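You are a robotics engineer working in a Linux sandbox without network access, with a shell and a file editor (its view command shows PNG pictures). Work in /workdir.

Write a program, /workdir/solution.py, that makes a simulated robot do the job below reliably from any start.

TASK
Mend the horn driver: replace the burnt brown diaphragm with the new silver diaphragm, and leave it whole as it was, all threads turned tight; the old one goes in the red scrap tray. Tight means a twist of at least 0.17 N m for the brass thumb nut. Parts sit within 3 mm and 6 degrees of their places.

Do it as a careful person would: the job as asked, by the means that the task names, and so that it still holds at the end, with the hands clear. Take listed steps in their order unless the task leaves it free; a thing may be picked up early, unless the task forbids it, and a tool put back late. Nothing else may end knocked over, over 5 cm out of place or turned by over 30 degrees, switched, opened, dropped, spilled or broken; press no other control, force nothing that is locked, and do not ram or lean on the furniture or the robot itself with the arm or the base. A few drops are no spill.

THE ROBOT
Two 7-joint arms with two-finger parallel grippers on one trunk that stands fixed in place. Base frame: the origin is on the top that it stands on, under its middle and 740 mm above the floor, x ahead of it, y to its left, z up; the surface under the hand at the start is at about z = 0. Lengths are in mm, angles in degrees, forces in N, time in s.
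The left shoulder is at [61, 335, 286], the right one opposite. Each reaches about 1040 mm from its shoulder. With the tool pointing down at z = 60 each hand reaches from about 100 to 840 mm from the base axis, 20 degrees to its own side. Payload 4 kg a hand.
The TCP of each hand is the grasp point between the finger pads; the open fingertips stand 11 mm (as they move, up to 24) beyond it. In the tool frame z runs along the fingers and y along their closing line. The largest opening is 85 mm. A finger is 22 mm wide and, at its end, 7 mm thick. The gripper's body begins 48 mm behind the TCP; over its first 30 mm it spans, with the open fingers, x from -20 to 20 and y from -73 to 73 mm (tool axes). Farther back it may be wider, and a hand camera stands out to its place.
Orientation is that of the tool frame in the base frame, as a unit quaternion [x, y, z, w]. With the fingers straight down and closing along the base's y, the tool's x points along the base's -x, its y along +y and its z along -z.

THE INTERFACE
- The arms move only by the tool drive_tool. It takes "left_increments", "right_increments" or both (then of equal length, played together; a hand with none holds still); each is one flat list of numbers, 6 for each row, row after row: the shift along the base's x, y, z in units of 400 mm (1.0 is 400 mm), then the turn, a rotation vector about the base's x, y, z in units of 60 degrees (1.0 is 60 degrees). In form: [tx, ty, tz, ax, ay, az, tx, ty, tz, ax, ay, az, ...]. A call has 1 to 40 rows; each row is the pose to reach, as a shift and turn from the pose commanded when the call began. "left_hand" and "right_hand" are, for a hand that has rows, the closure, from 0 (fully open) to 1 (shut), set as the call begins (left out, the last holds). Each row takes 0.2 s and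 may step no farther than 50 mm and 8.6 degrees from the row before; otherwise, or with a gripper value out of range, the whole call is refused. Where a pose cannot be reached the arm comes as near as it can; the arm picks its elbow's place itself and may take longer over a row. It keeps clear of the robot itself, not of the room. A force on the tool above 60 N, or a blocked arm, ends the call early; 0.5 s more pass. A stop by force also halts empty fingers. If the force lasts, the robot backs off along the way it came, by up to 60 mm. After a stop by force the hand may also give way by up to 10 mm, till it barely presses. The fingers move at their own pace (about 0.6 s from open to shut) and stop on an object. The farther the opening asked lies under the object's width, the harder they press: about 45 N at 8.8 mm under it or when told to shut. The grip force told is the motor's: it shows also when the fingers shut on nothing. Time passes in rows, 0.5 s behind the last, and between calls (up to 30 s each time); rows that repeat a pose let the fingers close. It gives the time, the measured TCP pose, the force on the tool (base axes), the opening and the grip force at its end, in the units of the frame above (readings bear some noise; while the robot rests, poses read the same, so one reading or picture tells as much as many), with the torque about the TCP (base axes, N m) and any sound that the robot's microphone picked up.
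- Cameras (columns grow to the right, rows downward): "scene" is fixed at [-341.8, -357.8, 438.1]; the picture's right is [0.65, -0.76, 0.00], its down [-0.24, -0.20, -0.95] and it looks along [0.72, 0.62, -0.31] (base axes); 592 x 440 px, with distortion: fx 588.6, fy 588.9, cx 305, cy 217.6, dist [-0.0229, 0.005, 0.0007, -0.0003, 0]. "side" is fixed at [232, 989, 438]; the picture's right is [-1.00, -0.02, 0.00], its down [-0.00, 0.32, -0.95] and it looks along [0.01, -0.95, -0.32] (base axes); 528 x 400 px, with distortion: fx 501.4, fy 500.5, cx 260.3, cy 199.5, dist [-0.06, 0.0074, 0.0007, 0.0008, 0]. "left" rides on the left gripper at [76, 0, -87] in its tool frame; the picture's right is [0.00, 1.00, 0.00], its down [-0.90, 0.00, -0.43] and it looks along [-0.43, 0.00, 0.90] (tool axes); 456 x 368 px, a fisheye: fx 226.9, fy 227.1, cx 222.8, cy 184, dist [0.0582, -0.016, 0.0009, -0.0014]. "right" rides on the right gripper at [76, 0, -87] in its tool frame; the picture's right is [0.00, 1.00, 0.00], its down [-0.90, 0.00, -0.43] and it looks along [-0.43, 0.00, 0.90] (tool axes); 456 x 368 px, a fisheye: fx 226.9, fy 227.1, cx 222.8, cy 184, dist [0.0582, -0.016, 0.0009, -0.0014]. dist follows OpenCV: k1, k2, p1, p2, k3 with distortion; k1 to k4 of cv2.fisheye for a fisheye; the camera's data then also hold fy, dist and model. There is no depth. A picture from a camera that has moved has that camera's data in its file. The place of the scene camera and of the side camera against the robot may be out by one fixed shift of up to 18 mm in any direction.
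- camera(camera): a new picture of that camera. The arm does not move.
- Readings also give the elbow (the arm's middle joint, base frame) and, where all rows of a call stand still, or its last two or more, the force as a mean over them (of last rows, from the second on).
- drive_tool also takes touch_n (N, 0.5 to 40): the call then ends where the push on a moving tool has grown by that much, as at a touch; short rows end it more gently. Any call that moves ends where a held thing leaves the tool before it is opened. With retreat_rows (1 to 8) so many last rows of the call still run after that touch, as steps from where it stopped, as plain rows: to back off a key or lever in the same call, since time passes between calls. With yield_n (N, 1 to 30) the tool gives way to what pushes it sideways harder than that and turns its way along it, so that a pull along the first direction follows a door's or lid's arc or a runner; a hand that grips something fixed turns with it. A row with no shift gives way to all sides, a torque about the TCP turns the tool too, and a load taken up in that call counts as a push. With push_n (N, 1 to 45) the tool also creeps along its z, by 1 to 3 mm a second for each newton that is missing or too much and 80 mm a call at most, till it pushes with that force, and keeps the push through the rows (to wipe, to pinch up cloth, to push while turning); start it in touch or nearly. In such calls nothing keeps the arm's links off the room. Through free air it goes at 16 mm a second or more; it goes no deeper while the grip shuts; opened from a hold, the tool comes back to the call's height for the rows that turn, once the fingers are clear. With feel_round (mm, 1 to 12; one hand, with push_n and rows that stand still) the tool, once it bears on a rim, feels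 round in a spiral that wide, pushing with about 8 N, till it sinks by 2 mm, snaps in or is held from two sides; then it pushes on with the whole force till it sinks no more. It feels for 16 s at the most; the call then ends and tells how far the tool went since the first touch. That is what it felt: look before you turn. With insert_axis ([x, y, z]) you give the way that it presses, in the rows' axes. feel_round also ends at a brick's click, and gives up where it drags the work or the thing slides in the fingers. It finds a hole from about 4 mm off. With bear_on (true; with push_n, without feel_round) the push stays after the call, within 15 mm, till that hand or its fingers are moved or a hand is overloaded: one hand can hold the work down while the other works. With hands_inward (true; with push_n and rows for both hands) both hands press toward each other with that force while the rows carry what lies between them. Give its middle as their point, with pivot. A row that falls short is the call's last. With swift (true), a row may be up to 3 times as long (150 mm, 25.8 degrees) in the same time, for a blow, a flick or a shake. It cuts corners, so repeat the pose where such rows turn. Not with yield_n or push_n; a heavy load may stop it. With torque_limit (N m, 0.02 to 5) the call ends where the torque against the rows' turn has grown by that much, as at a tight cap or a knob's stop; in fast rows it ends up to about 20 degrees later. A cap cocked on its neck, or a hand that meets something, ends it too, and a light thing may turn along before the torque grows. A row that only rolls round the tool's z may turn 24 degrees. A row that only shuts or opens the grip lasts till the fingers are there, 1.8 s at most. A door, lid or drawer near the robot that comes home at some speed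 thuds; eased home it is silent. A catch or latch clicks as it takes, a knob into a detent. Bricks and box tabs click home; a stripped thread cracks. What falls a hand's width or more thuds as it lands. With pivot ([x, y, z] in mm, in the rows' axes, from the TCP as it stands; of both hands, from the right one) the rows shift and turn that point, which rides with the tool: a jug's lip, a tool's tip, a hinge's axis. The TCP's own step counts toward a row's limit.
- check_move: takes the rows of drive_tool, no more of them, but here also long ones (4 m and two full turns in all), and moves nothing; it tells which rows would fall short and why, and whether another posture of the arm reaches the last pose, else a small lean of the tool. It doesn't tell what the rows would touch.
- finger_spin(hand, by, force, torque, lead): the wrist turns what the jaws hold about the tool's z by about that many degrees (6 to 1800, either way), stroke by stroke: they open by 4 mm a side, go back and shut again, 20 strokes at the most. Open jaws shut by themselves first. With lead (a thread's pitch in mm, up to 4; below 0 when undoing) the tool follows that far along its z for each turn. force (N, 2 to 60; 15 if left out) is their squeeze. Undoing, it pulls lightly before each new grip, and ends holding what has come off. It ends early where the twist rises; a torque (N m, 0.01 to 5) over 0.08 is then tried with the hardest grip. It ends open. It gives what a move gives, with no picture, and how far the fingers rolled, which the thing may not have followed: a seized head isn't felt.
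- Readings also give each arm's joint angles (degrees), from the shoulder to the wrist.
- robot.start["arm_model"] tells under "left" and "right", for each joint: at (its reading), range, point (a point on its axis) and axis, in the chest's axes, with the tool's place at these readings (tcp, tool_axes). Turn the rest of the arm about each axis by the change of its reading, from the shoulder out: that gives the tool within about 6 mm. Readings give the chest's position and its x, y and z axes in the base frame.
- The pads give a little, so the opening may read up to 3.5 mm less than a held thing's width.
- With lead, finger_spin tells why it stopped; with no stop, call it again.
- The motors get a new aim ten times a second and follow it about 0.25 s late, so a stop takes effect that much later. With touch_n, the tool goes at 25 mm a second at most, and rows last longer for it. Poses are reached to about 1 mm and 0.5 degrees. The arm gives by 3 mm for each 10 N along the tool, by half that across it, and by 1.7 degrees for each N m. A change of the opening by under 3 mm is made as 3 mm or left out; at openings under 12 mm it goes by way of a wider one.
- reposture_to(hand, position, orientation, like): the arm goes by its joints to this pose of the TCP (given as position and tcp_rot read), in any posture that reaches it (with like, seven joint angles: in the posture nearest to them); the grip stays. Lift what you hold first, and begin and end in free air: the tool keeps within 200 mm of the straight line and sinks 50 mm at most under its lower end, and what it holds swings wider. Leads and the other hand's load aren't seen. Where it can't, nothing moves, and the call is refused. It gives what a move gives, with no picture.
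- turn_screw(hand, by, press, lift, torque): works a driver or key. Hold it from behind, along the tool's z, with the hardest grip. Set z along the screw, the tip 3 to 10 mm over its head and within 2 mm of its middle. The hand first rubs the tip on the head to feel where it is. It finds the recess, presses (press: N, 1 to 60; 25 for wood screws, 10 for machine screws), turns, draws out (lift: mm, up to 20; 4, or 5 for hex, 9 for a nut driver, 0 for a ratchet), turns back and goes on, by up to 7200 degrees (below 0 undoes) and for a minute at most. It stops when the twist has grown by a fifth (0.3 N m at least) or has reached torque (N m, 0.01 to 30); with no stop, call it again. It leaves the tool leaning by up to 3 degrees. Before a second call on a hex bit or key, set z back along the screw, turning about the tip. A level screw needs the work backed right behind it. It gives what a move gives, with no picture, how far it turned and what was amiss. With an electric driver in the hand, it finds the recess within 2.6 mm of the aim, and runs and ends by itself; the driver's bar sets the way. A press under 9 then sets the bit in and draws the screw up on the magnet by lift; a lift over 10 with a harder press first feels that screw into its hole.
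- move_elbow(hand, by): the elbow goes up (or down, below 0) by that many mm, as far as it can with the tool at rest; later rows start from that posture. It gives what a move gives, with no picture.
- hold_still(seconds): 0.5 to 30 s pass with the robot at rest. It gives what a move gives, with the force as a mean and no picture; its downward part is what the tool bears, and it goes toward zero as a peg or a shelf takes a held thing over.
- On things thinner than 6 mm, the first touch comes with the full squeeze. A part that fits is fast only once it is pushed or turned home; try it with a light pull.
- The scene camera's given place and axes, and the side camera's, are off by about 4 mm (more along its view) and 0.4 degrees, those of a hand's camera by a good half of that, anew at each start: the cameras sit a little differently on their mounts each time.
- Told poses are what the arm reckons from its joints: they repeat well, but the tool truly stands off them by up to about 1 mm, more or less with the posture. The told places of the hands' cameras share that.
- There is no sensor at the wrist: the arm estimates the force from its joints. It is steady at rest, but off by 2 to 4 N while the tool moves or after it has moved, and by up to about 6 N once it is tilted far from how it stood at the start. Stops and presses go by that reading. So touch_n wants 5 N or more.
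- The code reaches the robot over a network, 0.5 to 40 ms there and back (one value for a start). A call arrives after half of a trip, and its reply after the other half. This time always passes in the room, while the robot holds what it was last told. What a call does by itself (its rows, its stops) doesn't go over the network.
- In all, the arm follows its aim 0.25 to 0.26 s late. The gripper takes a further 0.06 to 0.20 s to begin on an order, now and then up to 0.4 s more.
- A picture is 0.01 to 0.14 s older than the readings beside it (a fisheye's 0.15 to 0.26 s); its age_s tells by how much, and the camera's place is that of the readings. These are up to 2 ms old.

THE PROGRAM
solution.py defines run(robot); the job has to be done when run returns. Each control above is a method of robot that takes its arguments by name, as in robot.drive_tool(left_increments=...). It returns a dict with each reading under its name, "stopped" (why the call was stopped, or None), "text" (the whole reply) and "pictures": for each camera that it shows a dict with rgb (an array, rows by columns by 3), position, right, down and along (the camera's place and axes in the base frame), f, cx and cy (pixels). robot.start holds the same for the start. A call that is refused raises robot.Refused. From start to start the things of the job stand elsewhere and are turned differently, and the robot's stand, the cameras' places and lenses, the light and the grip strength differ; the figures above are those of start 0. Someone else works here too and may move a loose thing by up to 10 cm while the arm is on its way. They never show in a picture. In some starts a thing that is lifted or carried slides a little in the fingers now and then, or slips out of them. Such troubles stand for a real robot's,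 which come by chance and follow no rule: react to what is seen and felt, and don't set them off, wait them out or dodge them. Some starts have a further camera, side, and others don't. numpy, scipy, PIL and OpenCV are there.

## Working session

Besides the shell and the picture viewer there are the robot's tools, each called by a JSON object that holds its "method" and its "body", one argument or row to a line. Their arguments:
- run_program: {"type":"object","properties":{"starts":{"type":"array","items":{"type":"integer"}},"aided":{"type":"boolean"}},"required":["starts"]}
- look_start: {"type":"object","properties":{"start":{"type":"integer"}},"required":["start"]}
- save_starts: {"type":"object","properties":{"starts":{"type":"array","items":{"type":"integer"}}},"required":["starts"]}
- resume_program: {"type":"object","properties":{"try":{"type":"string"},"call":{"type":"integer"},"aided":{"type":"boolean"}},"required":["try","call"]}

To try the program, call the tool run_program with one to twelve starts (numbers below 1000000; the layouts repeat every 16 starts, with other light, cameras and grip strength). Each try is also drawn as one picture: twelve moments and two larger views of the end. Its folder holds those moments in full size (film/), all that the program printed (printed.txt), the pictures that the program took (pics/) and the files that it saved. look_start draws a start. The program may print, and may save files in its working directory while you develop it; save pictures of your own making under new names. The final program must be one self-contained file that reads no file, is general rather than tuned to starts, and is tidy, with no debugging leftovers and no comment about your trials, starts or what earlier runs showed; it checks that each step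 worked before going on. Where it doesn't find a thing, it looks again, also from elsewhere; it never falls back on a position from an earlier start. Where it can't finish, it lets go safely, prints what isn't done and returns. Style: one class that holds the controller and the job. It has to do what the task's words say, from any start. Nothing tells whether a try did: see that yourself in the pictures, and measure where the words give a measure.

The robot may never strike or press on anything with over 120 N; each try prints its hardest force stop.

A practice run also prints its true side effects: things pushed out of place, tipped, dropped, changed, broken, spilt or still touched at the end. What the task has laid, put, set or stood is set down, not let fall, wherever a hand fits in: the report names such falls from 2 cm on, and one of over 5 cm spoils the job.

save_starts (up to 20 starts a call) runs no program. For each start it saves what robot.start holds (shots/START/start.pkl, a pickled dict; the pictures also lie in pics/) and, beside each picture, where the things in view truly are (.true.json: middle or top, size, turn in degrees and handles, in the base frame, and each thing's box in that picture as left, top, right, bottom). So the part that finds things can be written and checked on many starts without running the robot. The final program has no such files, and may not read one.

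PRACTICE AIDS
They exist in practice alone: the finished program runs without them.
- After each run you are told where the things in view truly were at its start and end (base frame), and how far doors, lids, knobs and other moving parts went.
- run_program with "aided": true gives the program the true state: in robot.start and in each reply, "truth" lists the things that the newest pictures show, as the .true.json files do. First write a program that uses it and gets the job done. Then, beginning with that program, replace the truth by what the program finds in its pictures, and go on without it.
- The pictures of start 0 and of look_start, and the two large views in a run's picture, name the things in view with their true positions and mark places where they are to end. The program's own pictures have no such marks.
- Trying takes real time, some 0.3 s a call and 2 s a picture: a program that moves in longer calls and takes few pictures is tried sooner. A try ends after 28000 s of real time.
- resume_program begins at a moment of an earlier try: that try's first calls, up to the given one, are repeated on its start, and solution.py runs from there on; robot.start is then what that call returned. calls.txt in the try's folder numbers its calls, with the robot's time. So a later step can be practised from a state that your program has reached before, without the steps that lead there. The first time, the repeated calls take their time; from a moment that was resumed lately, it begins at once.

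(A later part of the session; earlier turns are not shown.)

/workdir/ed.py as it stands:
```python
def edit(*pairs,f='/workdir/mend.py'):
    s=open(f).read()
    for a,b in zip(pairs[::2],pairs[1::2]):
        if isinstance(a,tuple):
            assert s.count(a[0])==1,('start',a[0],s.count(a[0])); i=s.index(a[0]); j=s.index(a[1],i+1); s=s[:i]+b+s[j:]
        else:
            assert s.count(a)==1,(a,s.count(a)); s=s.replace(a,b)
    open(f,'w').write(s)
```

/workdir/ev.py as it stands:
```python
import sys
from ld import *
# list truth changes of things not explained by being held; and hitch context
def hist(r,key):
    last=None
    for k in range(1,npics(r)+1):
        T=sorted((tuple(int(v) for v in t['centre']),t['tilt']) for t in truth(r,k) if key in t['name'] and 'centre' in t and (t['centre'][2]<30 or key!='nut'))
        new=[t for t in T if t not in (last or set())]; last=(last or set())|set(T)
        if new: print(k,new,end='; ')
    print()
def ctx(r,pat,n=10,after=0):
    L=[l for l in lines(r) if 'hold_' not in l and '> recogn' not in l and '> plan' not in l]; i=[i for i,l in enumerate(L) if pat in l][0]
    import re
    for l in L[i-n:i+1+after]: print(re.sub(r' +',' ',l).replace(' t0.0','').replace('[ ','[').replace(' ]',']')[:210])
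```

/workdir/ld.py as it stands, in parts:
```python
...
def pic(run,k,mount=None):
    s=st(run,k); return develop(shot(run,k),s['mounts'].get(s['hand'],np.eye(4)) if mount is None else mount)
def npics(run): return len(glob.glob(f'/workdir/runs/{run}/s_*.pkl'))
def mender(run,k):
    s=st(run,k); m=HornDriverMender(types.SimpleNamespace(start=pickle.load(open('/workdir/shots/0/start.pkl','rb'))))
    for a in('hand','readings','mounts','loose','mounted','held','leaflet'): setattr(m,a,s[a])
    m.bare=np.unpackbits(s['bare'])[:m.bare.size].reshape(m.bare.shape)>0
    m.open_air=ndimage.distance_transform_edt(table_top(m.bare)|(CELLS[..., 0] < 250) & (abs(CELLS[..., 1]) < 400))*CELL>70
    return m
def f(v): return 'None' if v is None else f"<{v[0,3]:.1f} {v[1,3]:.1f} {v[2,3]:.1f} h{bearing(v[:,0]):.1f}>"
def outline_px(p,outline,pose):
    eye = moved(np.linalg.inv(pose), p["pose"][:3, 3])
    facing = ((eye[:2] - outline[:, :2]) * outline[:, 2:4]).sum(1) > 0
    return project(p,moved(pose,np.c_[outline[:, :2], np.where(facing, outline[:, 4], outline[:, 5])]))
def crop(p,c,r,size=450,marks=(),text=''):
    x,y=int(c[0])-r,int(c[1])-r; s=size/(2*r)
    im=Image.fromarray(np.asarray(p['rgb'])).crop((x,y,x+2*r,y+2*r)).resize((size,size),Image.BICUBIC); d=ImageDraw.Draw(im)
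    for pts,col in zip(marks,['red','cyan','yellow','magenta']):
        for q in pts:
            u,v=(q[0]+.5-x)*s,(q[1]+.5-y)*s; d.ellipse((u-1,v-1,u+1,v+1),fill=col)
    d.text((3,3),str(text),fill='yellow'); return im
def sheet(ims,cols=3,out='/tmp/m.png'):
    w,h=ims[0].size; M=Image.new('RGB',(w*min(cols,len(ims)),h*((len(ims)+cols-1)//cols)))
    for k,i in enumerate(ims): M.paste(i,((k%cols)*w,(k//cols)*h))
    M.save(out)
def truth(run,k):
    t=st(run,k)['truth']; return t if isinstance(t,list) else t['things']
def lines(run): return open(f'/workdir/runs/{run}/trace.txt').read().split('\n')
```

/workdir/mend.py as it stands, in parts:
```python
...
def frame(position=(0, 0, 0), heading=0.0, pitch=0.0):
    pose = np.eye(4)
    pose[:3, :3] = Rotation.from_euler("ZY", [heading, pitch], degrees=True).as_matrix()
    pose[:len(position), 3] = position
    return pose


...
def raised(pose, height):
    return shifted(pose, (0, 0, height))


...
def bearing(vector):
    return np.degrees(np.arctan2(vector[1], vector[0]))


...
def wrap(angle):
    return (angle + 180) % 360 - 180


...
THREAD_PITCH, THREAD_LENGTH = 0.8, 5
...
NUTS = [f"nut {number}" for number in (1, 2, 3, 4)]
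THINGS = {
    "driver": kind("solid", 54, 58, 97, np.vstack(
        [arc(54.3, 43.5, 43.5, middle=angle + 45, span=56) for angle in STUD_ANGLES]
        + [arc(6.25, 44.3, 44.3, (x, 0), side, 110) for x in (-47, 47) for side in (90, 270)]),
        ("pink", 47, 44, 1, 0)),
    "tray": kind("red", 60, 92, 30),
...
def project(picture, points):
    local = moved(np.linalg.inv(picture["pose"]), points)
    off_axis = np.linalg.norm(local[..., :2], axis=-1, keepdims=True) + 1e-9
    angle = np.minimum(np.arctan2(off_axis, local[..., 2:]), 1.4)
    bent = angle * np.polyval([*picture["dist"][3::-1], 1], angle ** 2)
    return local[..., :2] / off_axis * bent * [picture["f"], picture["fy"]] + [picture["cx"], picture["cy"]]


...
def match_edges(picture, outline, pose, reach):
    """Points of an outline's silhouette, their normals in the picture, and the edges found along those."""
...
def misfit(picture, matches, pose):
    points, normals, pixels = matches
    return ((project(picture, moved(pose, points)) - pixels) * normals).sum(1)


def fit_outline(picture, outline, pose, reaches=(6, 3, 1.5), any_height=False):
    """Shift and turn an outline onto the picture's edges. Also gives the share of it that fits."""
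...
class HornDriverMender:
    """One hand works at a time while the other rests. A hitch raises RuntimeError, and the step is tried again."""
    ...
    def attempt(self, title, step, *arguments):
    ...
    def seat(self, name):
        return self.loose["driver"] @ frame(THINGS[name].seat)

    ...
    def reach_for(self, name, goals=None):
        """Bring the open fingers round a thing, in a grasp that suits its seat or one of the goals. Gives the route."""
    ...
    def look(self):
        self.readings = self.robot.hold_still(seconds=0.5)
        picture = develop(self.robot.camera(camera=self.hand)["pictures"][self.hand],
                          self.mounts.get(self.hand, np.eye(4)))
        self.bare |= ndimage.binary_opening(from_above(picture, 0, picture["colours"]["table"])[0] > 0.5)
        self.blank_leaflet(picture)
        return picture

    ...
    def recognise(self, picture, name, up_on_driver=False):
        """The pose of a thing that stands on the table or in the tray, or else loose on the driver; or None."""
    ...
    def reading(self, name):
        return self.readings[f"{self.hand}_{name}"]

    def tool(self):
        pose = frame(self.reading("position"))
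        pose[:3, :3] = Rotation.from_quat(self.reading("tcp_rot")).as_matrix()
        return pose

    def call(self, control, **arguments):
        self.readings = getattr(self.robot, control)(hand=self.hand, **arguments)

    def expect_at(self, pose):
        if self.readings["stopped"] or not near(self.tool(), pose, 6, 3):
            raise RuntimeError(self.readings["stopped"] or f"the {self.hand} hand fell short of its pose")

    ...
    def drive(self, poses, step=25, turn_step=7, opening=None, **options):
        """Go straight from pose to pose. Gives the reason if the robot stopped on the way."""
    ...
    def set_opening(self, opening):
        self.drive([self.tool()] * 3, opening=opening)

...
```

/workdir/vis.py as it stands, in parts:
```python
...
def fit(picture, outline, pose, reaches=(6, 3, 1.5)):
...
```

```bash
cd /workdir; python - <<'E'
from ev import *
r='016_start51'
ctx(r,"doesn't sit in its place",62,0)
L=lines(r); i=[i for i,l in enumerate(L) if "doesn't sit" in l][0]
ks=[int(l.split()[-1]) for l in L[i-150:i+250] if 'PIC' in l]
for k in ks: print(k,[(t['name'][:4],t['centre'],t['yaw'],t['tilt']) for t in truth(r,k) if 'magnet' in t['name'] or 'silver' in t['name']])
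E
```

```text
 = fit <343.7 363.7 0.0 h-142.4> -> (<343.7 363.8 0.0 h-143.2>, 0.88)
 < recognise <343.7 363.8 0.0 h-143.2>
 < sight pic
 #494 1544s drive <343.5 364.2 58.6 h37.1 t0.1> F[-0.9 -3. -1.] Tz-0.09 w66.8 g0.1 J[-3 26 5 135 -7 19 -23] 
 #495 1546s drive <343.4 364.1 58.6 h37.1 t0.1> F[-0.9 -3. -1.] Tz-0.09 w66.8 g0.0 J[-3 26 5 135 -7 19 -23] {'left_hand': 0.19999999999999996}
 #497 PIC 79
 = fit <343.7 363.8 0.0 h-143.2> -> (<344.0 364.2 0.0 h-142.6>, 0.85)
 > home_in (<343.7 363.8 40.7 h36.8>)
 #498 1548s drive <343.1 368.0 50.3 h36.6 t0.1> F[0.6 -2. 0.1] Tz-0.15 w66.8 g0.1 J[-4 27 5 136 -7 18 -22] {'touch_n': 15}
 #499 1549s drive <344.0 365.7 45.9 h36.6 t0.1> F[0.2 -1. -0.6] Tz0.0 w66.8 g0.0 J[-4 28 4 136 -7 16 -22] 
 #500 1550s drive <342.9 363.7 41.3 h36.5 t0.1> F[1.2 -0.8 0.] Tz0.0 w66.8 g0.0 J[-4 29 4 136 -8 15 -22] 
 > lower (<343.7 363.8 23.2 h36.8>)
 #501 1553s drive <343.4 363.4 22.4 h36.6 t0.1> F[-0.3 -1.4 0.9] Tz-0.05 w66.8 g0.0 J[-5 32 3 137 -8 11 -21] {'touch_n': 7}
 < lower -0.85
 < reach_for {hand=left grasp=<-0.0 0.0 23.2 h180.0> goal=<317.0 122.2 44.0 h-125.0> direct=True}
 #502 1554s drive <343.3 364.1 22.6 h36.5 t0.3> F[-0.2 -1.2 -0.8] Tz0.02 w56.0 g25.6 J[-6 32 2 137 -8 11 -21] {'left_hand': 0.4}
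 > lift_out (new diaphragm, <-0.0 0.0 23.2 h180.0>)
 #504 PIC 80
 = fit <343.7 363.8 0.0 h-143.2> -> (<343.5 363.8 0.0 h-142.7>, 0.61)
 #505 1557s drive <343.3 363.6 32.7 h36.5 t0.3> F[0.4 -1.8 -4.] Tz0.01 w56.0 g25.4 J[-5 30 3 137 -8 13 -21] 
 > insert ()
 > sight (driver, <317.0 122.2 67.2 h55.0>)
 #506 1562s drive <348.0 199.5 132.9 h46.5 t0.5> F[-1.3 -0.9 -0.6] Tz-0.23 w56.0 g26.0 J[35 17 13 125 -7 39 -63] 
 #507 1566s drive <273.3 60.8 152.2 h54.9 t0.3> F[1.2 -0.7 -1.8] Tz-0.05 w56.0 g25.9 J[61 17 12 119 -5 44 -101] 
 #509 PIC 81
 = fit <317.0 122.3 0.0 h0.0> -> (<316.7 122.0 0.0 h0.0>, 0.77)
 = fit <322.0 122.3 0.0 h0.0> -> (<316.7 122.0 0.0 h-0.2>, 0.74)
 = fit <317.0 127.3 0.0 h0.0> -> (<316.7 122.0 0.0 h0.2>, 0.77)
 = fit <312.0 122.3 0.0 h0.0> -> (<316.7 122.0 0.0 h0.2>, 0.77)
 = fit <317.0 117.3 0.0 h0.0> -> (<316.7 122.0 0.0 h-0.2>, 0.76)
 = fit <316.7 122.0 0.0 h-125.0> -> (<316.8 121.7 0.0 h-120.4>, 0.67)
 < recognise <316.8 121.7 0.0 h-120.4>
 < sight pic
 #511 PIC 82
 = fit <273.6 60.7 129.5 h-124.4 t0.3> -> (<273.4 61.3 129.5 h-124.8 t0.3>, 0.65)
 #512 1571s drive <315.4 121.8 132.8 h59.2 t0.3> F[-0.2 -2. -2.7] Tz-0.07 w56.0 g25.2 J[50 18 14 123 -7 40 -91] 
 > home_in (<316.7 121.2 74.6 h59.2 t0.3>)
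 #513 1574s drive <319.4 124.2 84.3 h59.1 t0.3> F[-0.2 -1.3 0.] Tz-0.1 w56.0 g26.2 J[48 25 12 126 -10 30 -87] {'touch_n': 15}
 #514 1575s drive <318.5 122.7 79.9 h59.2 t0.3> F[-0.4 0. -1.2] Tz-0.04 w56.0 g26.1 J[48 25 12 126 -10 29 -87] 
 #515 1576s drive <316.3 121.1 74.3 h59.2 t0.3> F[-0.5 -0.7 -0.7] Tz-0.03 w56.0 g26.1 J[48 26 11 127 -11 28 -87] 
 > lower (<316.7 121.2 64.6 h59.2 t0.3>)
 #516 1578s drive <316.3 121.7 67.1 h59.2> F[0.3 -1.9 -0.5] Tz-0.12 w56.0 g25.4 J[47 27 11 127 -11 26 -86] {'touch_n': 7} STOP stopped in row 6 (left hand): the force on the tool changed by as much as was asked
 < lower 2.50
 > release ()
 #517 1579s drive <316.3 121.7 67.1 h59.2> F[0.3 -2.1 -0.8] Tz-0.12 w66.8 g0.0 J[47 27 11 127 -11 26 -86] {'left_hand': 0.22352941176470587}
 #518 1580s drive <316.6 121.4 82.5 h59.1> F[-1.1 -2.1 -2.4] Tz-0.09 w66.8 g0.0 J[48 25 12 126 -10 29 -87] 
 > is_seated (new diaphragm)
 > sight (driver)
 #519 1583s drive <293.2 140.9 125.1 h20.0 t0.2> F[0.6 -1.9 -1.1] Tz0.0 w66.8 g0.1 J[43 16 4 128 -2 36 -57] 
 #520 1586s drive <266.7 161.9 143.1 h-24.2> F[1.4 -2.1 -1.8] Tz-0.04 w66.8 g0.1 J[34 10 -6 132 2 38 -16] 
 #521 1587s drive <257.7 170.0 152.6 h-39.0> F[0.5 -1.8 -2.9] Tz-0.16 w66.8 g0.0 J[31 8 -8 133 2 40 -2] 
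 #523 PIC 83
 = fit <316.8 122.6 0.0 h0.0> -> (<316.7 122.0 0.0 h0.0>, 0.84)
 = fit <321.8 122.6 0.0 h0.0> -> (<316.7 122.0 0.0 h0.2>, 0.83)
 = fit <316.8 127.6 0.0 h0.0> -> (<316.7 122.0 0.0 h0.3>, 0.84)
 = fit <311.8 122.6 0.0 h0.0> -> (<316.7 122.0 0.0 h-0.2>, 0.86)
 = fit <316.8 117.6 0.0 h0.0> -> (<316.6 122.0 0.0 h-0.2>, 0.83)
 = fit <316.7 122.0 0.0 h-125.2> -> (<316.6 122.1 0.0 h-124.9>, 0.97)
 < recognise <316.6 122.1 0.0 h-124.9>
 < sight pic
 = fit <316.6 122.1 44.0 h-124.9> -> (<316.0 121.7 44.0 h-120.2>, 0.80)
 < is_seated False
! install the new diaphragm doesn't sit in its place
73 [('horn', [317.0, 122.0, 41.0], -125.0, 0), ('new ', [344.0, 364.0, 8.0], -143.0, 0)]
74 [('horn', [317.0, 122.0, 41.0], -125.0, 0), ('new ', [344.0, 364.0, 8.0], -143.0, 0)]
75 [('horn', [317.0, 122.0, 41.0], -125.0, 0), ('new ', [344.0, 364.0, 8.0], -143.0, 0)]
76 [('horn', [317.0, 122.0, 41.0], -125.0, 0), ('new ', [344.0, 364.0, 8.0], -143.0, 0)]
77 [('horn', [317.0, 122.0, 41.0], -125.0, 0), ('new ', [344.0, 364.0, 8.0], -143.0, 0)]
78 [('horn', [317.0, 122.0, 41.0], -125.0, 0), ('new ', [344.0, 364.0, 8.0], -143.0, 0)]
79 [('horn', [317.0, 122.0, 41.0], -125.0, 0), ('new ', [344.0, 364.0, 8.0], -143.0, 0)]
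80 [('horn', [317.0, 122.0, 41.0], -125.0, 0), ('new ', [343.0, 364.0, 8.0], -143.0, 0)]
81 [('horn', [317.0, 122.0, 41.0], -125.0, 0), ('new ', [273.0, 61.0, 137.0], -124.0, 0)]
82 [('horn', [317.0, 122.0, 41.0], -125.0, 0), ('new ', [273.0, 61.0, 137.0], -124.0, 0)]
83 [('horn', [317.0, 122.0, 41.0], -125.0, 0), ('new ', [317.0, 122.0, 52.0], -120.0, 0)]
84 [('horn', [317.0, 122.0, 41.0], -125.0, 0), ('new ', [317.0, 122.0, 52.0], -120.0, 0)]
85 [('horn', [317.0, 122.0, 41.0], -125.0, 0), ('new ', [317.0, 122.0, 52.0], -120.0, 0)]
86 [('horn', [317.0, 122.0, 41.0], -125.0, 0), ('new ', [317.0, 122.0, 52.0], -120.0, 0)]
87 [('horn', [317.0, 122.0, 41.0], -125.0, 0), ('new ', [317.0, 122.0, 52.0], -120.0, 0)]
88 [('horn', [317.0, 122.0, 41.0], -125.0, 0), ('new ', [317.0, 122.0, 52.0], -120.0, 0)]
89 [('horn', [317.0, 122.0, 41.0], -125.0, 0), ('new ', [317.0, 122.0, 52.0], -120.0, 0)]
90 [('horn', [317.0, 122.0, 41.0], -125.0, 0), ('new ', [317.0, 122.0, 52.0], -120.0, 0)]
91 [('horn', [317.0, 122.0, 41.0], -125.0, 0), ('new ', [317.0, 122.0, 52.0], -120.0, 0)]
92 [('horn', [317.0, 122.0, 41.0], -125.0, 0), ('new ', [317.0, 122.0, 52.0], -120.0, 0)]
93 [('horn', [317.0, 122.0, 41.0], -125.0, 0), ('new ', [317.0, 122.0, 52.0], -120.0, 0)]
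94 [('horn', [317.0, 122.0, 41.0], -125.0, 0), ('new ', [317.0, 122.0, 52.0], -120.0, 0)]
95 [('horn', [317.0, 122.0, 41.0], -125.0, 0), ('new ', [317.0, 122.0, 52.0], -120.0, 0)]
96 [('horn', [317.0, 122.0, 41.0], -125.0, 0), ('new ', [317.0, 122.0, 52.0], -120.0, 0)]
97 [('horn', [317.0, 122.0, 41.0], -125.0, 0), ('new ', [317.0, 122.0, 51.0], -120.0, 0)]
98 [('horn', [317.0, 122.0, 41.0], -125.0, 0), ('new ', [317.0, 122.0, 51.0], -120.0, 0)]
99 [('horn', [317.0, 122.0, 41.0], -125.0, 0), ('new ', [317.0, 122.0, 51.0], -120.0, 0)]
100 [('horn', [317.0, 122.0, 41.0], -125.0, 0), ('new ', [317.0, 122.0, 51.0], -120.0, 0)]
101 [('horn', [317.0, 122.0, 41.0], -125.0, 0), ('new ', [317.0, 122.0, 51.0], -120.0, 0)]
102 [('horn', [317.0, 122.0, 41.0], -125.0, 0), ('new ', [317.0, 122.0, 51.0], -120.0, 0)]
```

```bash
cd /workdir; python - <<'E'
from ev import *
r='016_start51'; p=pic(r,81); O=THINGS['driver'].outline
A=frame((316.7,122,0),-125); B,_=fit_outline(p,O,A)
for R in((6,3,1.5),(3,1.5),(1.5,1.5)): x=fit_outline(p,O,A,R); print(R,f(x[0]),x[1])
c=project(p,np.array([316.7,122,44]))
sheet([crop(p,c,110,800,[outline_px(p,O,A),outline_px(p,O,B)])],1)
last=None
for k in range(1,npics(r)+1):
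    D=[(t['centre'],t['yaw']) for t in truth(r,k) if 'magnet' in t['name']]
    if D and D!=last: print(k,D); last=D
E
```

```text
(6, 3, 1.5) <316.8 121.8 0.0 h-124.8> 0.9782608695652174
(3, 1.5) <316.8 121.8 0.0 h-124.9> 0.9782608695652174
(1.5, 1.5) <316.8 121.8 0.0 h-124.9> 0.9782608695652174
1 [([317.0, 122.0, 41.0], -125.0)]
114 [([316.0, 122.0, 41.0], -125.0)]
130 [([316.0, 123.0, 41.0], -125.0)]
132 [([316.0, 122.0, 41.0], -125.0)]
154 [([316.0, 122.0, 41.0], -126.0)]
158 [([316.0, 126.0, 41.0], -131.0)]
```

View /tmp/m.png

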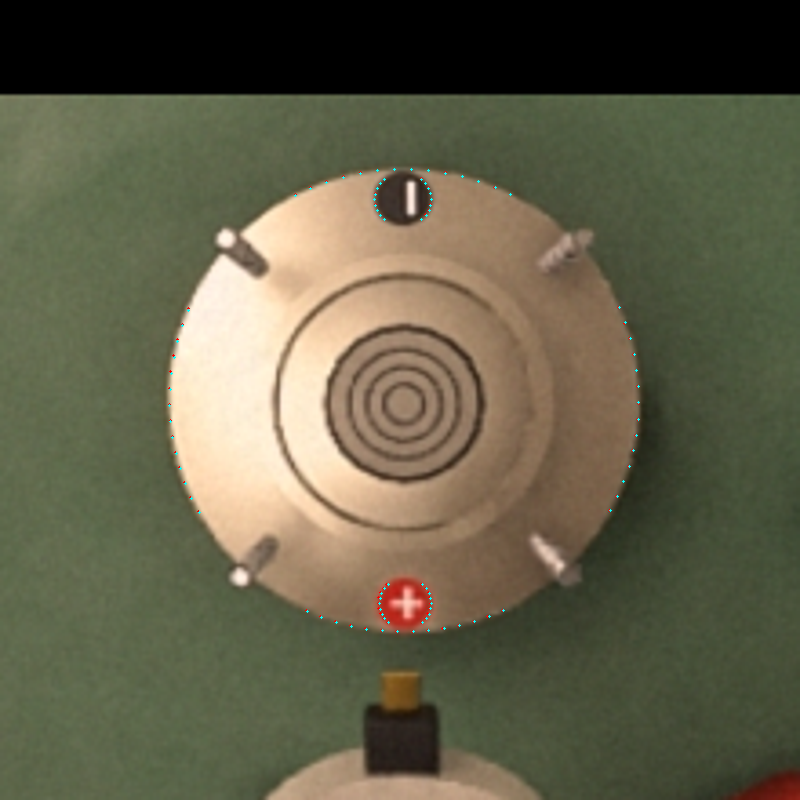

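```bash
cd /workdir; python - <<'E'
from ev import *
import re
def show(r,a,b):
    L=lines(r); i=[i for i,l in enumerate(L) if l.endswith(f'PIC {a}')][0]; j=[i for i,l in enumerate(L) if l.endswith(f'PIC {b}')][0]
    for l in L[i:j+1]:
        if '= fit' in l or 'hold_' in l or 'recogn' in l or 'plan' in l or '> hard' in l: continue
        print(re.sub(r' +',' ',l).replace('[ ','[').replace(' ]',']')[:150])
show('016_start51',157,158)
print(); ctx('016_start52','fell short',8,0)
E
```

```text
 #1071 PIC 157
 > home_in (<271.5 115.0 125.8 h-35.5 t0.0>)
 #1072 2982s drive <274.3 118.3 136.1 h-35.0 t0.3> F[1.1 -0.5 -0.1] Tz-0.07 w32.4 g0.0 J[41 15 -4 127 2 39 -11] {'touch_n': 15}
 #1073 2983s drive <272.8 115.8 130.5 h-35.0 t0.3> F[1.1 -0.1 -0.3] Tz-0.16 w32.4 g0.0 J[42 16 -4 127 2 37 -12] 
 #1074 2984s drive <271.9 115.0 125.7 h-35.0 t0.3> F[0.6 -0.9 -0.5] Tz-0.12 w32.4 g0.0 J[42 16 -4 128 2 36 -12] 
 > lower (<271.5 115.0 109.8 h-35.5 t0.0>)
 #1075 2986s drive <271.9 115.3 109.9 h-35.0 t0.3> F[1.3 -1.4 0.3] Tz-0.03 w32.4 g0.1 J[42 19 -4 129 2 33 -13] {'touch_n': 7}
 < lower 0.07
 < reach_for {hand=left grasp=<0.0 0.0 38.8 h90.0 t0.0> goal=<271.3 115.0 71.0 h-125.4 t0.0> direct=True}
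 #1076 2988s drive <271.5 114.5 110.0 h-35.2 t0.4> F[-0.4 -3.2 0.7] Tz-0.21 w22.0 g52.3 J[42 19 -4 129 2 33 -12] {'left_hand': 1.0}
 #1077 2990s drive <271.7 114.3 110.2 h-50.8 t0.3> F[0.7 -3.3 -0.4] Tz0.26 w22.0 g53.4 J[38 19 -8 129 4 33 1] 
 #1078 2992s drive <272.2 115.0 110.0 h-51.2 t0.0> F[1.8 -1.2 -0.9] Tz-0.03 w32.4 g0.0 J[39 19 -8 129 5 33 1] {'left_hand': 0.6235294117647059}
 #1079 2993s drive <271.2 115.8 109.8 h-35.0 t0.5> F[1.7 -1.1 -1.] Tz-0.01 w32.4 g0.1 J[42 19 -4 129 2 33 -12] 
 < hard_twist 0.29
 #1080 2995s drive <270.7 114.8 110.0 h-35.0 t0.6> F[-0.3 -2.8 -1.] Tz0.02 w22.0 g52.4 J[42 19 -4 129 2 33 -12] {'left_hand': 1.0}
 #1081 2997s drive <271.2 114.3 110.0 h-50.6 t0.3> F[-1.7 -3.8 -0.1] Tz-0.17 w22.0 g52.7 J[38 19 -8 129 5 33 0] 
 #1082 2999s drive <271.4 115.7 110.0 h-51.1 t0.3> F[1.3 -1.5 -0.2] Tz-0.17 w31.6 g0.1 J[39 19 -8 129 5 33 0] {'left_hand': 0.6235294117647059}
 #1083 3000s drive <270.9 115.5 110.0 h-35.0 t0.7> F[1.2 -1.5 -0.8] Tz0.02 w31.6 g0.0 J[41 19 -4 129 2 33 -12] 
 < hard_twist 0.00
 #1084 3002s drive <270.8 115.1 109.9 h-35.0 t0.7> F[0.3 -3.1 -0.6] Tz0.17 w22.0 g52.7 J[41 19 -4 129 2 33 -12] {'left_hand': 1.0}
 #1085 3004s drive <271.4 114.5 109.9 h-50.4 t0.7> F[-1.5 -4.1 -0.7] Tz0.16 w22.0 g52.5 J[38 19 -9 129 4 33 1] 
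 #1086 3006s drive <271.4 114.5 109.9 h-50.4 t0.7> F[1.7 -0.8 -0.9] Tz0.03 w32.4 g0.0 J[38 19 -9 129 4 33 1] {'left_hand': 0.6235294117647059}
 #1087 3007s drive <271.2 116.5 110.0 h-35.5 t0.8> F[0.9 0. -0.3] Tz-0.06 w32.4 g0.2 J[41 19 -5 129 2 33 -12] 
 < hard_twist 0.13
 #1088 3009s drive <270.5 115.5 110.1 h-35.6 t0.9> F[-1.4 -2.6 -0.1] Tz-0.18 w22.0 g53.2 J[41 19 -5 129 2 33 -12] {'left_hand': 1.0}
 #1089 3011s drive <270.6 115.6 110.3 h-51.2 t0.6> F[-2.1 -2. 2.7] Tz-0.1 w22.0 g52.7 J[38 19 -9 129 5 33 1] 
 #1090 3013s drive <270.6 115.6 110.3 h-51.3 t0.6> F[0.8 0.3 -0.3] Tz-0.05 w32.4 g0.0 J[38 19 -9 128 5 33 1] {'left_hand': 0.6235294117647059}
 #1091 3015s drive <271.3 117.1 109.5 h-35.7 t0.9> F[0.3 -1.3 -1.8] Tz-0.03 w32.4 g0.0 J[40 19 -5 128 2 33 -11] 
 < hard_twist -0.05
 #1092 3016s drive <270.3 115.6 109.7 h-36.0 t1.1> F[-2.7 -5.4 -0.9] Tz-0.24 w22.0 g52.3 J[40 19 -5 128 2 33 -11] {'left_hand': 1.0}
 #1093 3019s drive <270.8 115.9 110.0 h-51.6 t0.9> F[-1.8 -4.8 -1.2] Tz0.35 w22.0 g53.1 J[37 19 -9 128 5 34 2] 
 #1094 3021s drive <270.8 115.9 110.0 h-51.6 t0.9> F[1.4 -0.1 -1.2] Tz0.14 w31.6 g0.1 J[37 19 -10 128 5 34 2] {'left_hand': 0.6235294117647059}
 #1095 3022s drive <272.0 118.3 109.1 h-35.7 t0.8> F[0.2 -0.8 -1.3] Tz-0.04 w31.6 g0.1 J[40 19 -5 129 2 33 -11] 
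 < hard_twist 0.21
 #1096 3024s drive <270.1 116.0 109.5 h-36.0 t0.9> F[-3. -4.7 0.3] Tz-0.01 w22.0 g53.2 J[40 19 -5 129 2 33 -11] {'left_hand': 1.0}
 #1097 3026s drive <270.7 116.9 109.7 h-51.8 t0.9> F[-2.6 -4.5 1.4] Tz0.1 w22.0 g53.2 J[37 19 -10 128 5 33 1] 
 #1098 3028s drive <270.7 116.9 109.6 h-51.8 t0.9> F[1.7 -1.2 -1.4] Tz0.08 w32.4 g0.1 J[37 19 -10 128 5 33 1] {'left_hand': 0.6235294117647059}
 #1099 3029s drive <272.6 119.7 108.6 h-35.7 t0.8> F[1. -1.8 -1.9] Tz0.1 w32.4 g0.1 J[40 19 -5 129 3 33 -12] 
 < hard_twist 0.02
 #1100 3031s drive <270.7 116.9 109.0 h-35.9 t0.8> F[-4.1 -7.7 -0.3] Tz-0.09 w22.0 g52.5 J[40 19 -6 129 2 33 -12] {'left_hand': 1.0}
 #1101 3033s drive <271.2 117.9 109.1 h-51.4 t0.9> F[-3.6 -5.7 1.7] Tz0.4 w22.0 g53.1 J[36 19 -10 129 5 33 2] 
 #1102 3035s drive <271.1 117.9 109.0 h-51.6 t0.9> F[1.7 -1.7 -1.1] Tz0.12 w32.4 g0.1 J[36 19 -10 129 5 33 2] {'left_hand': 0.6235294117647059}
 #1103 3036s drive <274.7 121.4 108.1 h-36.1 t0.8> F[1.1 -1.3 -0.8] Tz0.15 w32.4 g0.4 J[40 19 -5 129 3 33 -11] 
 < hard_twist 0.28
 #1104 3038s drive <272.0 118.1 108.6 h-36.5 t0.8> F[-5.9 -8.1 0.1] Tz0.05 w22.0 g53.0 J[40 19 -6 129 3 33 -11] {'left_hand': 1.0}
 #1105 3040s drive <272.2 119.4 108.4 h-51.6 t0.5> F[-5. -6.8 1.9] Tz0.32 w22.4 g53.2 J[37 19 -10 129 6 33 1] 
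 #1106 3042s drive <272.2 119.4 108.4 h-51.7 t0.5> F[0.4 -2.4 -1.] Tz-0.03 w31.6 g0.1 J[37 19 -10 129 6 33 1] {'left_hand': 0.6235294117647059}
 #1107 3044s drive <277.0 123.0 107.6 h-36.4 t0.9> F[-2. -2.9 -1.4] Tz-0.04 w32.0 g1.8 J[39 19 -6 129 3 33 -11] 
 < hard_twist 0.35
 > reach_for (nut 1)
 > sight (driver, <323.9 77.6 109.8 h-35.5 t0.0>)
 #1108 3046s drive <254.6 167.8 153.1 h-35.4 t0.1> F[1.4 -1.1 -2.5] Tz0.01 w31.6 g0.2 J[34 7 -6 133 1 40 -6] 
 #1110 PIC 158

 #1192 3180s drive <292.1 149.1 109.4 h51.6 t0.4> F[11.4 -3.6 1.4] Tz0.15 w22.0 g47.5 J[58 42 -10 85 8 54 -19] 
 #1193 3182s drive <292.1 149.1 109.3 h51.6 t0.4> F[1.6 -1.3 0.5] Tz-0.04 w31.5 g0.0 J[58 42 -10 85 8 54 -19] {'right_hand': 0.6235294117647059}
 #1194 3184s drive <285.7 147.5 108.4 h66.6 t1.5> F[7.3 -6.4 1.2] Tz-0.06 w32.5 g3.6 J[56 43 -14 84 11 56 -6] 
 < hard_twist 0.19
 > reach_for (nut 4)
 < plan {hand=right grasp=<-0.0 0.0 38.8 h180.0> goal=<208.2 113.9 71.0 h-112.0> direct=True}
 > sight (driver, <208.2 113.9 109.8 h68.0>)
 #1195 3186s drive <216.7 65.1 152.8 h68.2 t0.7> F[1.4 -1. -0.4] Tz-0.23 w31.5 g0.1 J[56 27 -17 104 9 50 -9] 
 ! sight the right hand fell short of its pose
```

```bash
cd /workdir; cat > e.py <<'E'
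from ed import edit
edit(('def fit_outline(','def shows_colours'),'''def fit_outline(picture, outline, start, reach=6, any_height=False):
    """Shift and turn an outline onto the picture's edges. Also gives the share of it that fits."""
    free, fits = np.array([1, 1, any_height]), []
    for reaches in {(3, 3, 1.5), (reach, 3, 1.5)}:
        pose = start
        for pixels in reaches:
            matches = match_edges(picture, outline, pose, pixels)
            result = least_squares(lambda v: np.r_[misfit(picture, matches, pose @ frame(free * v[:3], v[3])), 0.1 * v],
                                   np.zeros(4), loss="cauchy", f_scale=pixels / 5)
            pose = pose @ frame(free * result.x[:3], result.x[3])
        fits.append((pose, (abs(result.fun[:-4]) < 0.7).sum() / len(outline)))
    return max(fits, key=lambda fit: fit[1])


''','pose, (3, 1.5), any_height=True)','pose, 3, any_height=True)','self.seat(name), (3, 1.5))','self.seat(name), 3)',
'''        start = self.tool()
        self.set_opening(0)
''','''        self.set_opening(0)
''','''        self.drive([start])
        return torque''','''        self.drive([self.tool() @ frame(heading=-16)])
        return torque''','''        self.drive([start], step=1)
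''','''        self.drive([raised(self.tool(), -3.5)], step=1)
''')
E
python e.py; cat > torqtest.py <<'E'


def _torque_test(self):
    _CAP[0] = 1500
    for title, step, *a in [("raise", self.raise_hands), ("survey", self.survey)]:
        if not self.attempt(title, step, *a): return

    def yaw(name):
        self.look(); T = _P[-1]["truth"]; T = T if isinstance(T, list) else T["things"]
        D = [t for t in T if "magnet" in t["name"]][0]; p = self.seat(name)[:2, 3]
        return [round(-wrap(t["yaw"] - D["yaw"])) for t in T if "nut" in t["name"] and np.hypot(*(np.array(t["centre"][:2]) - p)) < 8][0]

    def twist(angle, speed, **k):
        self.set_opening(0); h = bearing(self.tool()[:, 0])
        stop = self.drive([self.tool() @ frame(heading=angle)], turn_step=speed, **k)
        t = self.reading("torque")[2]; self.set_opening(32); t -= self.reading("torque")[2]
        a = wrap(h - bearing(self.tool()[:, 0]))
        self.drive([self.tool() @ frame(heading=-a if stop else -angle)])
        return f"{t:.2f}" + (f"!{a:.0f}" if stop else "")

    for name in NUTS:
        self.reach_for(name); o = [yaw(name)]
        self.call("finger_spin", by=-80, lead=-THREAD_PITCH, force=45); o.append(yaw(name))
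        self.reach_for(name)
        if name == "nut 1":
            for torque in (0.09, 0.13, 0.17, 0.21, 0.26, 0.35, 0.5):
                self.call("finger_spin", by=120, lead=THREAD_PITCH, force=15, torque=torque)
                o.append(f"{torque}{'!' if 'torque asked' in self.readings['text'] else ''}:{yaw(name)}")
                self.reach_for(name)
            o += [f"{twist(16, 2)}:{yaw(name)}" for _ in range(3)]
        if name == "nut 2":
            o += [f"{twist(16, 2)}:{yaw(name)}" for _ in range(9)]
            o += ["fast"] + [f"{twist(40, 8)}:{yaw(name)}" for _ in range(3)]
        if name == "nut 3":
            o += ["fast"] + [f"{twist(40, 8)}:{yaw(name)}" for _ in range(6)]
            for limit in (0.15, 0.2, 0.25, 0.3, 0.4): o.append(f"L{limit} {twist(16, 1, torque_limit=limit)}:{yaw(name)}")
        if name == "nut 4":
            self.drive([raised(self.tool(), -3)], step=1)
            o += ["deep"] + [f"{twist(16, 2)}:{yaw(name)}" for _ in range(9)]
        print(name, *o)


HornDriverMender.run = _torque_test
E
cat mend.py tail.py torqtest.py > solution.py; python - <<'E'
from ev import *
r='016_start51'; m=mender(r,81); print(f(m.recognise(pic(r,81),'driver')))
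E
```

```text
<316.8 121.8 0.0 h-124.8>
```

{"method": "run_program", "body": {
  "starts": [56,49,51],
  "aided": true
}}

```text
start 56: the program ran to its end; ended at 876 s after 542 calls; force stops 0; side effects: none; picture: runs/017_start56/film.png
truly, at the start (base frame, mm): horn driver magnet middle [564.0, -61.0, 41.0], turned -34.0 degrees; new silver diaphragm middle [265.0, -120.0, 8.0], turned -149.0 degrees; blue clamp ring middle [564.0, -61.0, 61.0], turned -34.0 degrees; black back cover middle [564.0, -61.0, 74.0], turned -34.0 degrees; brass thumb nut middle [609.0, -52.0, 83.0], turned -34.0 degrees; brass thumb nut middle [556.0, -16.0, 83.0], turned -34.0 degrees; brass thumb nut middle [519.0, -69.0, 83.0], turned -34.0 degrees; brass thumb nut middle [573.0, -106.0, 83.0], turned -34.0 degrees; burnt brown diaphragm middle [564.0, -61.0, 51.0], turned -34.0 degrees; red scrap tray top [853.0, -70.0, 4.0], turned -1.0 degrees; leaflet middle [405.0, 223.0, 133.0], turned 4.0 degrees
truly, at the end (base frame, mm): horn driver magnet middle [564.0, -61.0, 41.0], turned -35.0 degrees; new silver diaphragm middle [265.0, -120.0, 8.0], turned -149.0 degrees; blue clamp ring middle [564.0, -61.0, 61.0], turned -35.0 degrees; black back cover middle [564.0, -61.0, 74.0], turned -35.0 degrees; brass thumb nut middle [609.0, -52.0, 83.0], turned -35.0 degrees; brass thumb nut middle [556.0, -15.0, 83.0], turned -35.0 degrees; brass thumb nut middle [519.0, -69.0, 83.0], turned -35.0 degrees; brass thumb nut middle [572.0, -106.0, 83.0], turned -35.0 degrees; burnt brown diaphragm middle [564.0, -61.0, 51.0], turned -35.0 degrees; red scrap tray top [853.0, -70.0, 4.0], turned -1.0 degrees; red scrap tray middle [853.0, -70.0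, 15.0], turned -1.0 degrees; leaflet middle [405.0, 223.0, 133.0], turned 4.0 degrees
nut 1 0 -80 0.09!:-19 0.13!:-13 0.17!:-8 0.21!:-3 0.26!:-3 0.35!:-3 0.5:0 0.23:0 0.29:0 0.36:0
nut 2 0 -80 0.00:-64 0.04:-49 0.01:-33 0.27:-18 0.22:-2 0.36:0 0.29:0 0.09:0 0.26:0 fast 0.16:0 0.03:0 0.16:0
nut 3 0 -80 fast -0.02:-40 0.16:-2 0.37:0 0.28:1 0.20:0 0.21:0 L0.15 -0.18!0:-1 L0.2 -0.16!0:-1 L0.25 -0.12!1:-1 L0.3 -0.07!1:0 L0.4 -0.03!10:0
nut 4 0 -80 deep 0.05:-64 0.02:-48 -0.01:-32 0.20:-16 0.28:-2 0.34:0 0.30:0 0.29:0 0.34:0
542 calls 107 pics 876s sim 1266s real

start 49: the program ran to its end; ended at 806 s after 505 calls; force stops 0; side effects: none; picture: runs/017_start49/film.png
truly, at the start (base frame, mm): horn driver magnet middle [585.0, -108.0, 41.0], turned 66.0 degrees; new silver diaphragm middle [456.0, 37.0, 8.0], turned -20.0 degrees; blue clamp ring middle [585.0, -108.0, 61.0], turned 66.0 degrees; black back cover middle [585.0, -108.0, 74.0], turned 66.0 degrees; brass thumb nut middle [568.0, -65.0, 83.0], turned 66.0 degrees; brass thumb nut middle [542.0, -125.0, 83.0], turned 66.0 degrees; brass thumb nut middle [601.0, -151.0, 83.0], turned 66.0 degrees; brass thumb nut middle [627.0, -91.0, 83.0], turned 66.0 degrees; burnt brown diaphragm middle [585.0, -108.0, 51.0], turned 66.0 degrees; red scrap tray top [979.0, 3.0, 4.0], turned -1.0 degrees; leaflet middle [690.0, 221.0, 133.0], turned -10.0 degrees
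truly, at the end (base frame, mm): horn driver magnet middle [585.0, -108.0, 41.0], turned 66.0 degrees; new silver diaphragm middle [456.0, 37.0, 8.0], turned -20.0 degrees; blue clamp ring middle [585.0, -107.0, 61.0], turned 66.0 degrees; black back cover middle [585.0, -107.0, 74.0], turned 66.0 degrees; brass thumb nut middle [568.0, -65.0, 83.0], turned 66.0 degrees; brass thumb nut middle [542.0, -124.0, 83.0], turned 66.0 degrees; brass thumb nut middle [601.0, -151.0, 83.0], turned 66.0 degrees; brass thumb nut middle [628.0, -91.0, 83.0], turned 66.0 degrees; burnt brown diaphragm middle [585.0, -108.0, 51.0], turned 66.0 degrees; red scrap tray top [979.0, 3.0, 4.0], turned -1.0 degrees; leaflet middle [690.0, 221.0, 133.0], turned -10.0 degrees; red scrap tray middle [979.0, 3.0, 15.0], turned -1.0 degrees
nut 1 0 -79 0.09!:-19 0.13!:-15 0.17!:-9 0.21!:-4 0.26!:-2 0.35!:-1 0.5:0 0.27:0 0.26:0 0.34:0
nut 2 0 -81 -0.03:-65 0.05:-49 -0.07:-33 0.00:-17 0.19:-3 0.16:0 0.17:0 0.27:0 0.26:0 fast 0.33:0 0.28:0 0.46:0
nut 3 0 -80 fast -0.09:-40 0.15:0 0.31:0 0.30:0 0.29:0 0.39:0 L0.15 0.00!0:0 L0.2 0.01!0:0 L0.25 -0.10!0:0 L0.3 -0.09!1:0 L0.4 0.29:0
nut 4 0 -80 deep 0.01:-65 0.02:-49 0.00:-33 0.14:-17 0.15:-2 0.36:0 0.07:0 0.34:0 0.09:0
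505 calls 99 pics 806s sim 1012s real

start 51: the program ran to its end; ended at 823 s after 502 calls; force stops 0; side effects: none; picture: runs/017_start51/film.png
truly, at the start (base frame, mm): horn driver magnet middle [317.0, 122.0, 41.0], turned -125.0 degrees; new silver diaphragm middle [344.0, 364.0, 8.0], turned -143.0 degrees; blue clamp ring middle [317.0, 122.0, 61.0], turned -125.0 degrees; black back cover middle [317.0, 122.0, 74.0], turned -125.0 degrees; brass thumb nut middle [325.0, 77.0, 83.0], turned -125.0 degrees; brass thumb nut middle [362.0, 130.0, 83.0], turned -125.0 degrees; brass thumb nut middle [309.0, 167.0, 83.0], turned -125.0 degrees; brass thumb nut middle [272.0, 114.0, 83.0], turned -125.0 degrees; burnt brown diaphragm middle [317.0, 122.0, 51.0], turned -125.0 degrees; red scrap tray top [302.0, -108.0, 4.0], turned -95.0 degrees; leaflet middle [588.0, 348.0, 133.0], turned -98.0 degrees; red scrap tray middle [302.0, -108.0, 15.0], turned -95.0 degrees; horn flare middle [645.0, -327.0, 49.0], turned -95.0 degrees
truly, at the end (base frame, mm): horn driver magnet middle [317.0, 122.0, 41.0], turned -126.0 degrees; new silver diaphragm middle [344.0, 364.0, 8.0], turned -143.0 degrees; blue clamp ring middle [317.0, 122.0, 61.0], turned -126.0 degrees; black back cover middle [317.0, 122.0, 74.0], turned -126.0 degrees; brass thumb nut middle [324.0, 76.0, 83.0], turned -126.0 degrees; brass thumb nut middle [362.0, 129.0, 83.0], turned -126.0 degrees; brass thumb nut middle [310.0, 167.0, 83.0], turned -126.0 degrees; brass thumb nut middle [271.0, 115.0, 83.0], turned -126.0 degrees; burnt brown diaphragm middle [317.0, 122.0, 51.0], turned -126.0 degrees; red scrap tray top [302.0, -108.0, 4.0], turned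 -95.0 degrees; red scrap tray middle [302.0, -108.0, 15.0], turned -95.0 degrees; leaflet middle [588.0, 348.0, 133.0], turned -98.0 degrees
nut 1 0 -80 0.09!:-19 0.13!:-13 0.17!:-7 0.21!:-2 0.26!:-2 0.35!:-1 0.5:0 0.28:0 0.29:0 0.36:0
nut 2 0 -81 -0.01:-65 0.01:-50 0.00:-34 0.11:-18 0.24:-3 0.30:0 0.35:0 0.32:0 0.23:0 fast 0.25:0 0.24:0 0.26:0
nut 3 0 -81 fast 0.00:-40 0.29:-3 0.16:0 0.23:0 0.19:0 0.08:0 L0.15 -0.10!0:0 L0.2 -0.13!0:0 L0.25 -0.17!0:-1 L0.3 0.04!10:0 L0.4 -0.01!10:0
nut 4 0 -81 deep 0.00:-65 0.01:-49 0.00:-32 0.00:-16 0.09:-1 0.32:0 0.15:0 0.30:0 0.27:0
502 calls 99 pics 824s sim 1027s real
```

```bash
cd /workdir; cat >> ev.py <<'E'
def show(r,a,b,skip=('= fit','hold_','> recogn','> plan','> hard','> sight','< sight','> lower')):
    import re
    L=lines(r); i=[i for i,l in enumerate(L) if l.endswith(f'PIC {a}')][0]; j=([i for i,l in enumerate(L) if l.endswith(f'PIC {b}')]+[len(L)])[0]
    for l in L[i:j+1]:
        if not any(s in l for s in skip): print(re.sub(r' J\[[^]]*\]','',re.sub(r' +',' ',l)).replace('[ ','[').replace(' ]',']')[:150])
def at(r,pat,n=0):
    L=lines(r); i=[i for i,l in enumerate(L) if pat in l][n]
    return int([l for l in L[:i] if 'PIC' in l][-1].split()[-1])
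def tr(r,k,*keys): print(k,[(t['name'][:9],[int(v) for v in t['centre']],t['yaw'],t['tilt']) for t in truth(r,k) if any(x in t['name'] for x in keys) and 'centre' in t])
E
python - <<'E'
from ev import *
r='016_start48'; k=at(r,"doesn't go down"); show(r,k-1,k+1)
for j in range(k-3,k+2): tr(r,j,'magnet','ring','silver')
k=at(r,"cover is not in"); show(r,k,k+4)
for j in range(k,k+3): tr(r,j,'cover')
print(npics(r)); p=pic(r,npics(r)); sheet([crop(p,project(p,np.array([308,113,15])),110,500)],1)
E
```

```text
 #572 PIC 92
 < recognise <192.0 130.4 0.0 h-115.3 t0.0>
 #574 PIC 93
 #575 1671s drive <192.3 130.2 131.1 h66.7 t0.5> F[-0.2 -0.9 -0.9] Tz0.0 w58.9 g27.8 
 > home_in (<191.4 130.5 104.9 h66.7 t0.4>)
 #576 1673s drive <187.1 131.4 114.5 h66.7 t0.5> F[-0.8 0. -0.3] Tz0.12 w58.9 g27.0 {'touch_n': 15}
 #577 1674s drive <189.6 131.4 110.1 h66.7 t0.5> F[-0.6 0.3 -0.2] Tz-0.06 w58.9 g27.6 
 #578 1675s drive <191.4 130.8 105.1 h66.7 t0.5> F[-1. 0.9 -1.2] Tz0.04 w58.9 g27.7 
 #579 1676s drive <191.7 130.9 103.0 h66.7 t0.4> F[-1.3 0.9 0.] Tz0.05 w58.9 g27.4 {'touch_n': 7} STOP stopped in row 4 (right hand): the force on the
 #580 1678s drive <191.7 131.1 102.9 h66.7 t0.4> F[-0.9 0.9 -0.5] Tz0.05 w58.9 g27.7 {'touch_n': 10} STOP stopped in row 4 (right hand): the force on 
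 < lower 26.99
 #581 1684s drive <193.5 127.5 89.6 h68.1 t1.0> F[-1.2 -0.9 0.8] Tz0.08 w58.3 g26.4 {'push_n': 8, 'feel_round': 3} STOP stopped in row 2 (right hand):
 #582 1686s drive <193.8 127.8 119.8 h68.0 t1.2> F[-0.5 0.4 -0.9] Tz-0.05 w58.3 g26.1 
 ! insert the ring doesn't go down into its place
 ! bring_to_seat the ring doesn't go down into its place
! install the ring doesn't go down into its place
> set_aside ()
 #583 1690s drive <297.3 246.1 91.1 h60.3 t0.3> F[-0.3 0.8 -1.7] Tz-0.01 w58.3 g27.1 
 #585 PIC 94
90 [('horn driv', [191, 131, 41], -115.0, 0), ('new silve', [190, 131, 52], -115.0, 0), ('blue clam', [348, -200, 5], -150.0, 0)]
91 [('horn driv', [191, 131, 41], -115.0, 0), ('new silve', [190, 131, 52], -115.0, 0), ('blue clam', [349, -201, 5], -150.0, 0)]
92 [('horn driv', [191, 131, 41], -115.0, 0), ('new silve', [190, 131, 52], -115.0, 0), ('blue clam', [159, 61, 135], -110.0, 1)]
93 [('horn driv', [191, 131, 41], -115.0, 0), ('new silve', [190, 131, 52], -115.0, 0), ('blue clam', [159, 61, 135], -110.0, 1)]
94 [('horn driv', [191, 131, 41], -115.0, 0), ('new silve', [190, 131, 52], -115.0, 0), ('blue clam', [297, 247, 75], -112.0, 24)]
 #669 PIC 110
 #670 1822s drive <440.1 259.9 32.7 h147.3 t0.3> F[-0.9 -0.4 -1.3] Tz0.01 w58.9 g23.3 
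 > insert ()
 #671 1825s drive <268.3 107.7 146.5 h154.3 t0.4> F[0.1 -0.8 -2.3] Tz-0.04 w53.2 g0.1 STOP stopped in row 16 (right hand): the held thing left the too
 ! sight the cover is not in the fingers
 ! insert the cover is not in the fingers
 ! bring_to_seat the cover is not in the fingers
! install the cover is not in the fingers
> is_seated (cover)
 #672 1828s drive <222.1 85.8 149.9 h118.9 t0.1> F[0.5 0.2 -0.7] Tz0.02 w53.2 g0.0 
 #673 1830s drive <180.2 63.6 151.5 h82.7 t0.2> F[1.1 0.7 -0.6] Tz-0.08 w53.2 g0.1 
 #674 1832s drive <171.5 56.9 153.4 h73.8 t0.2> F[0.3 0.3 -0.3] Tz-0.01 w53.2 g0.1 
 #676 PIC 111
 < recognise <191.9 130.3 0.0 h-115.3 t0.0>
< is_seated False
#678 PIC 112
 #679 1839s drive <235.3 38.9 128.7 h64.5 t0.3> F[-0.7 -0.8 -0.6] Tz-0.01 w53.2 g0.0 
 #681 PIC 113
 < recognise <309.7 111.1 0.0 h-9.4 t0.0>
 #682 1842s drive <272.2 45.2 99.4 h60.7 t0.1> F[-0.5 1. -0.8] Tz-0.08 w53.2 g0.1 
 #684 PIC 114
110 [('black bac', [439, 261, 8], -122.0, 0)]
111 [('black bac', [308, 113, 22], -96.0, 21)]
112 [('black bac', [308, 113, 22], -96.0, 21)]
114
```

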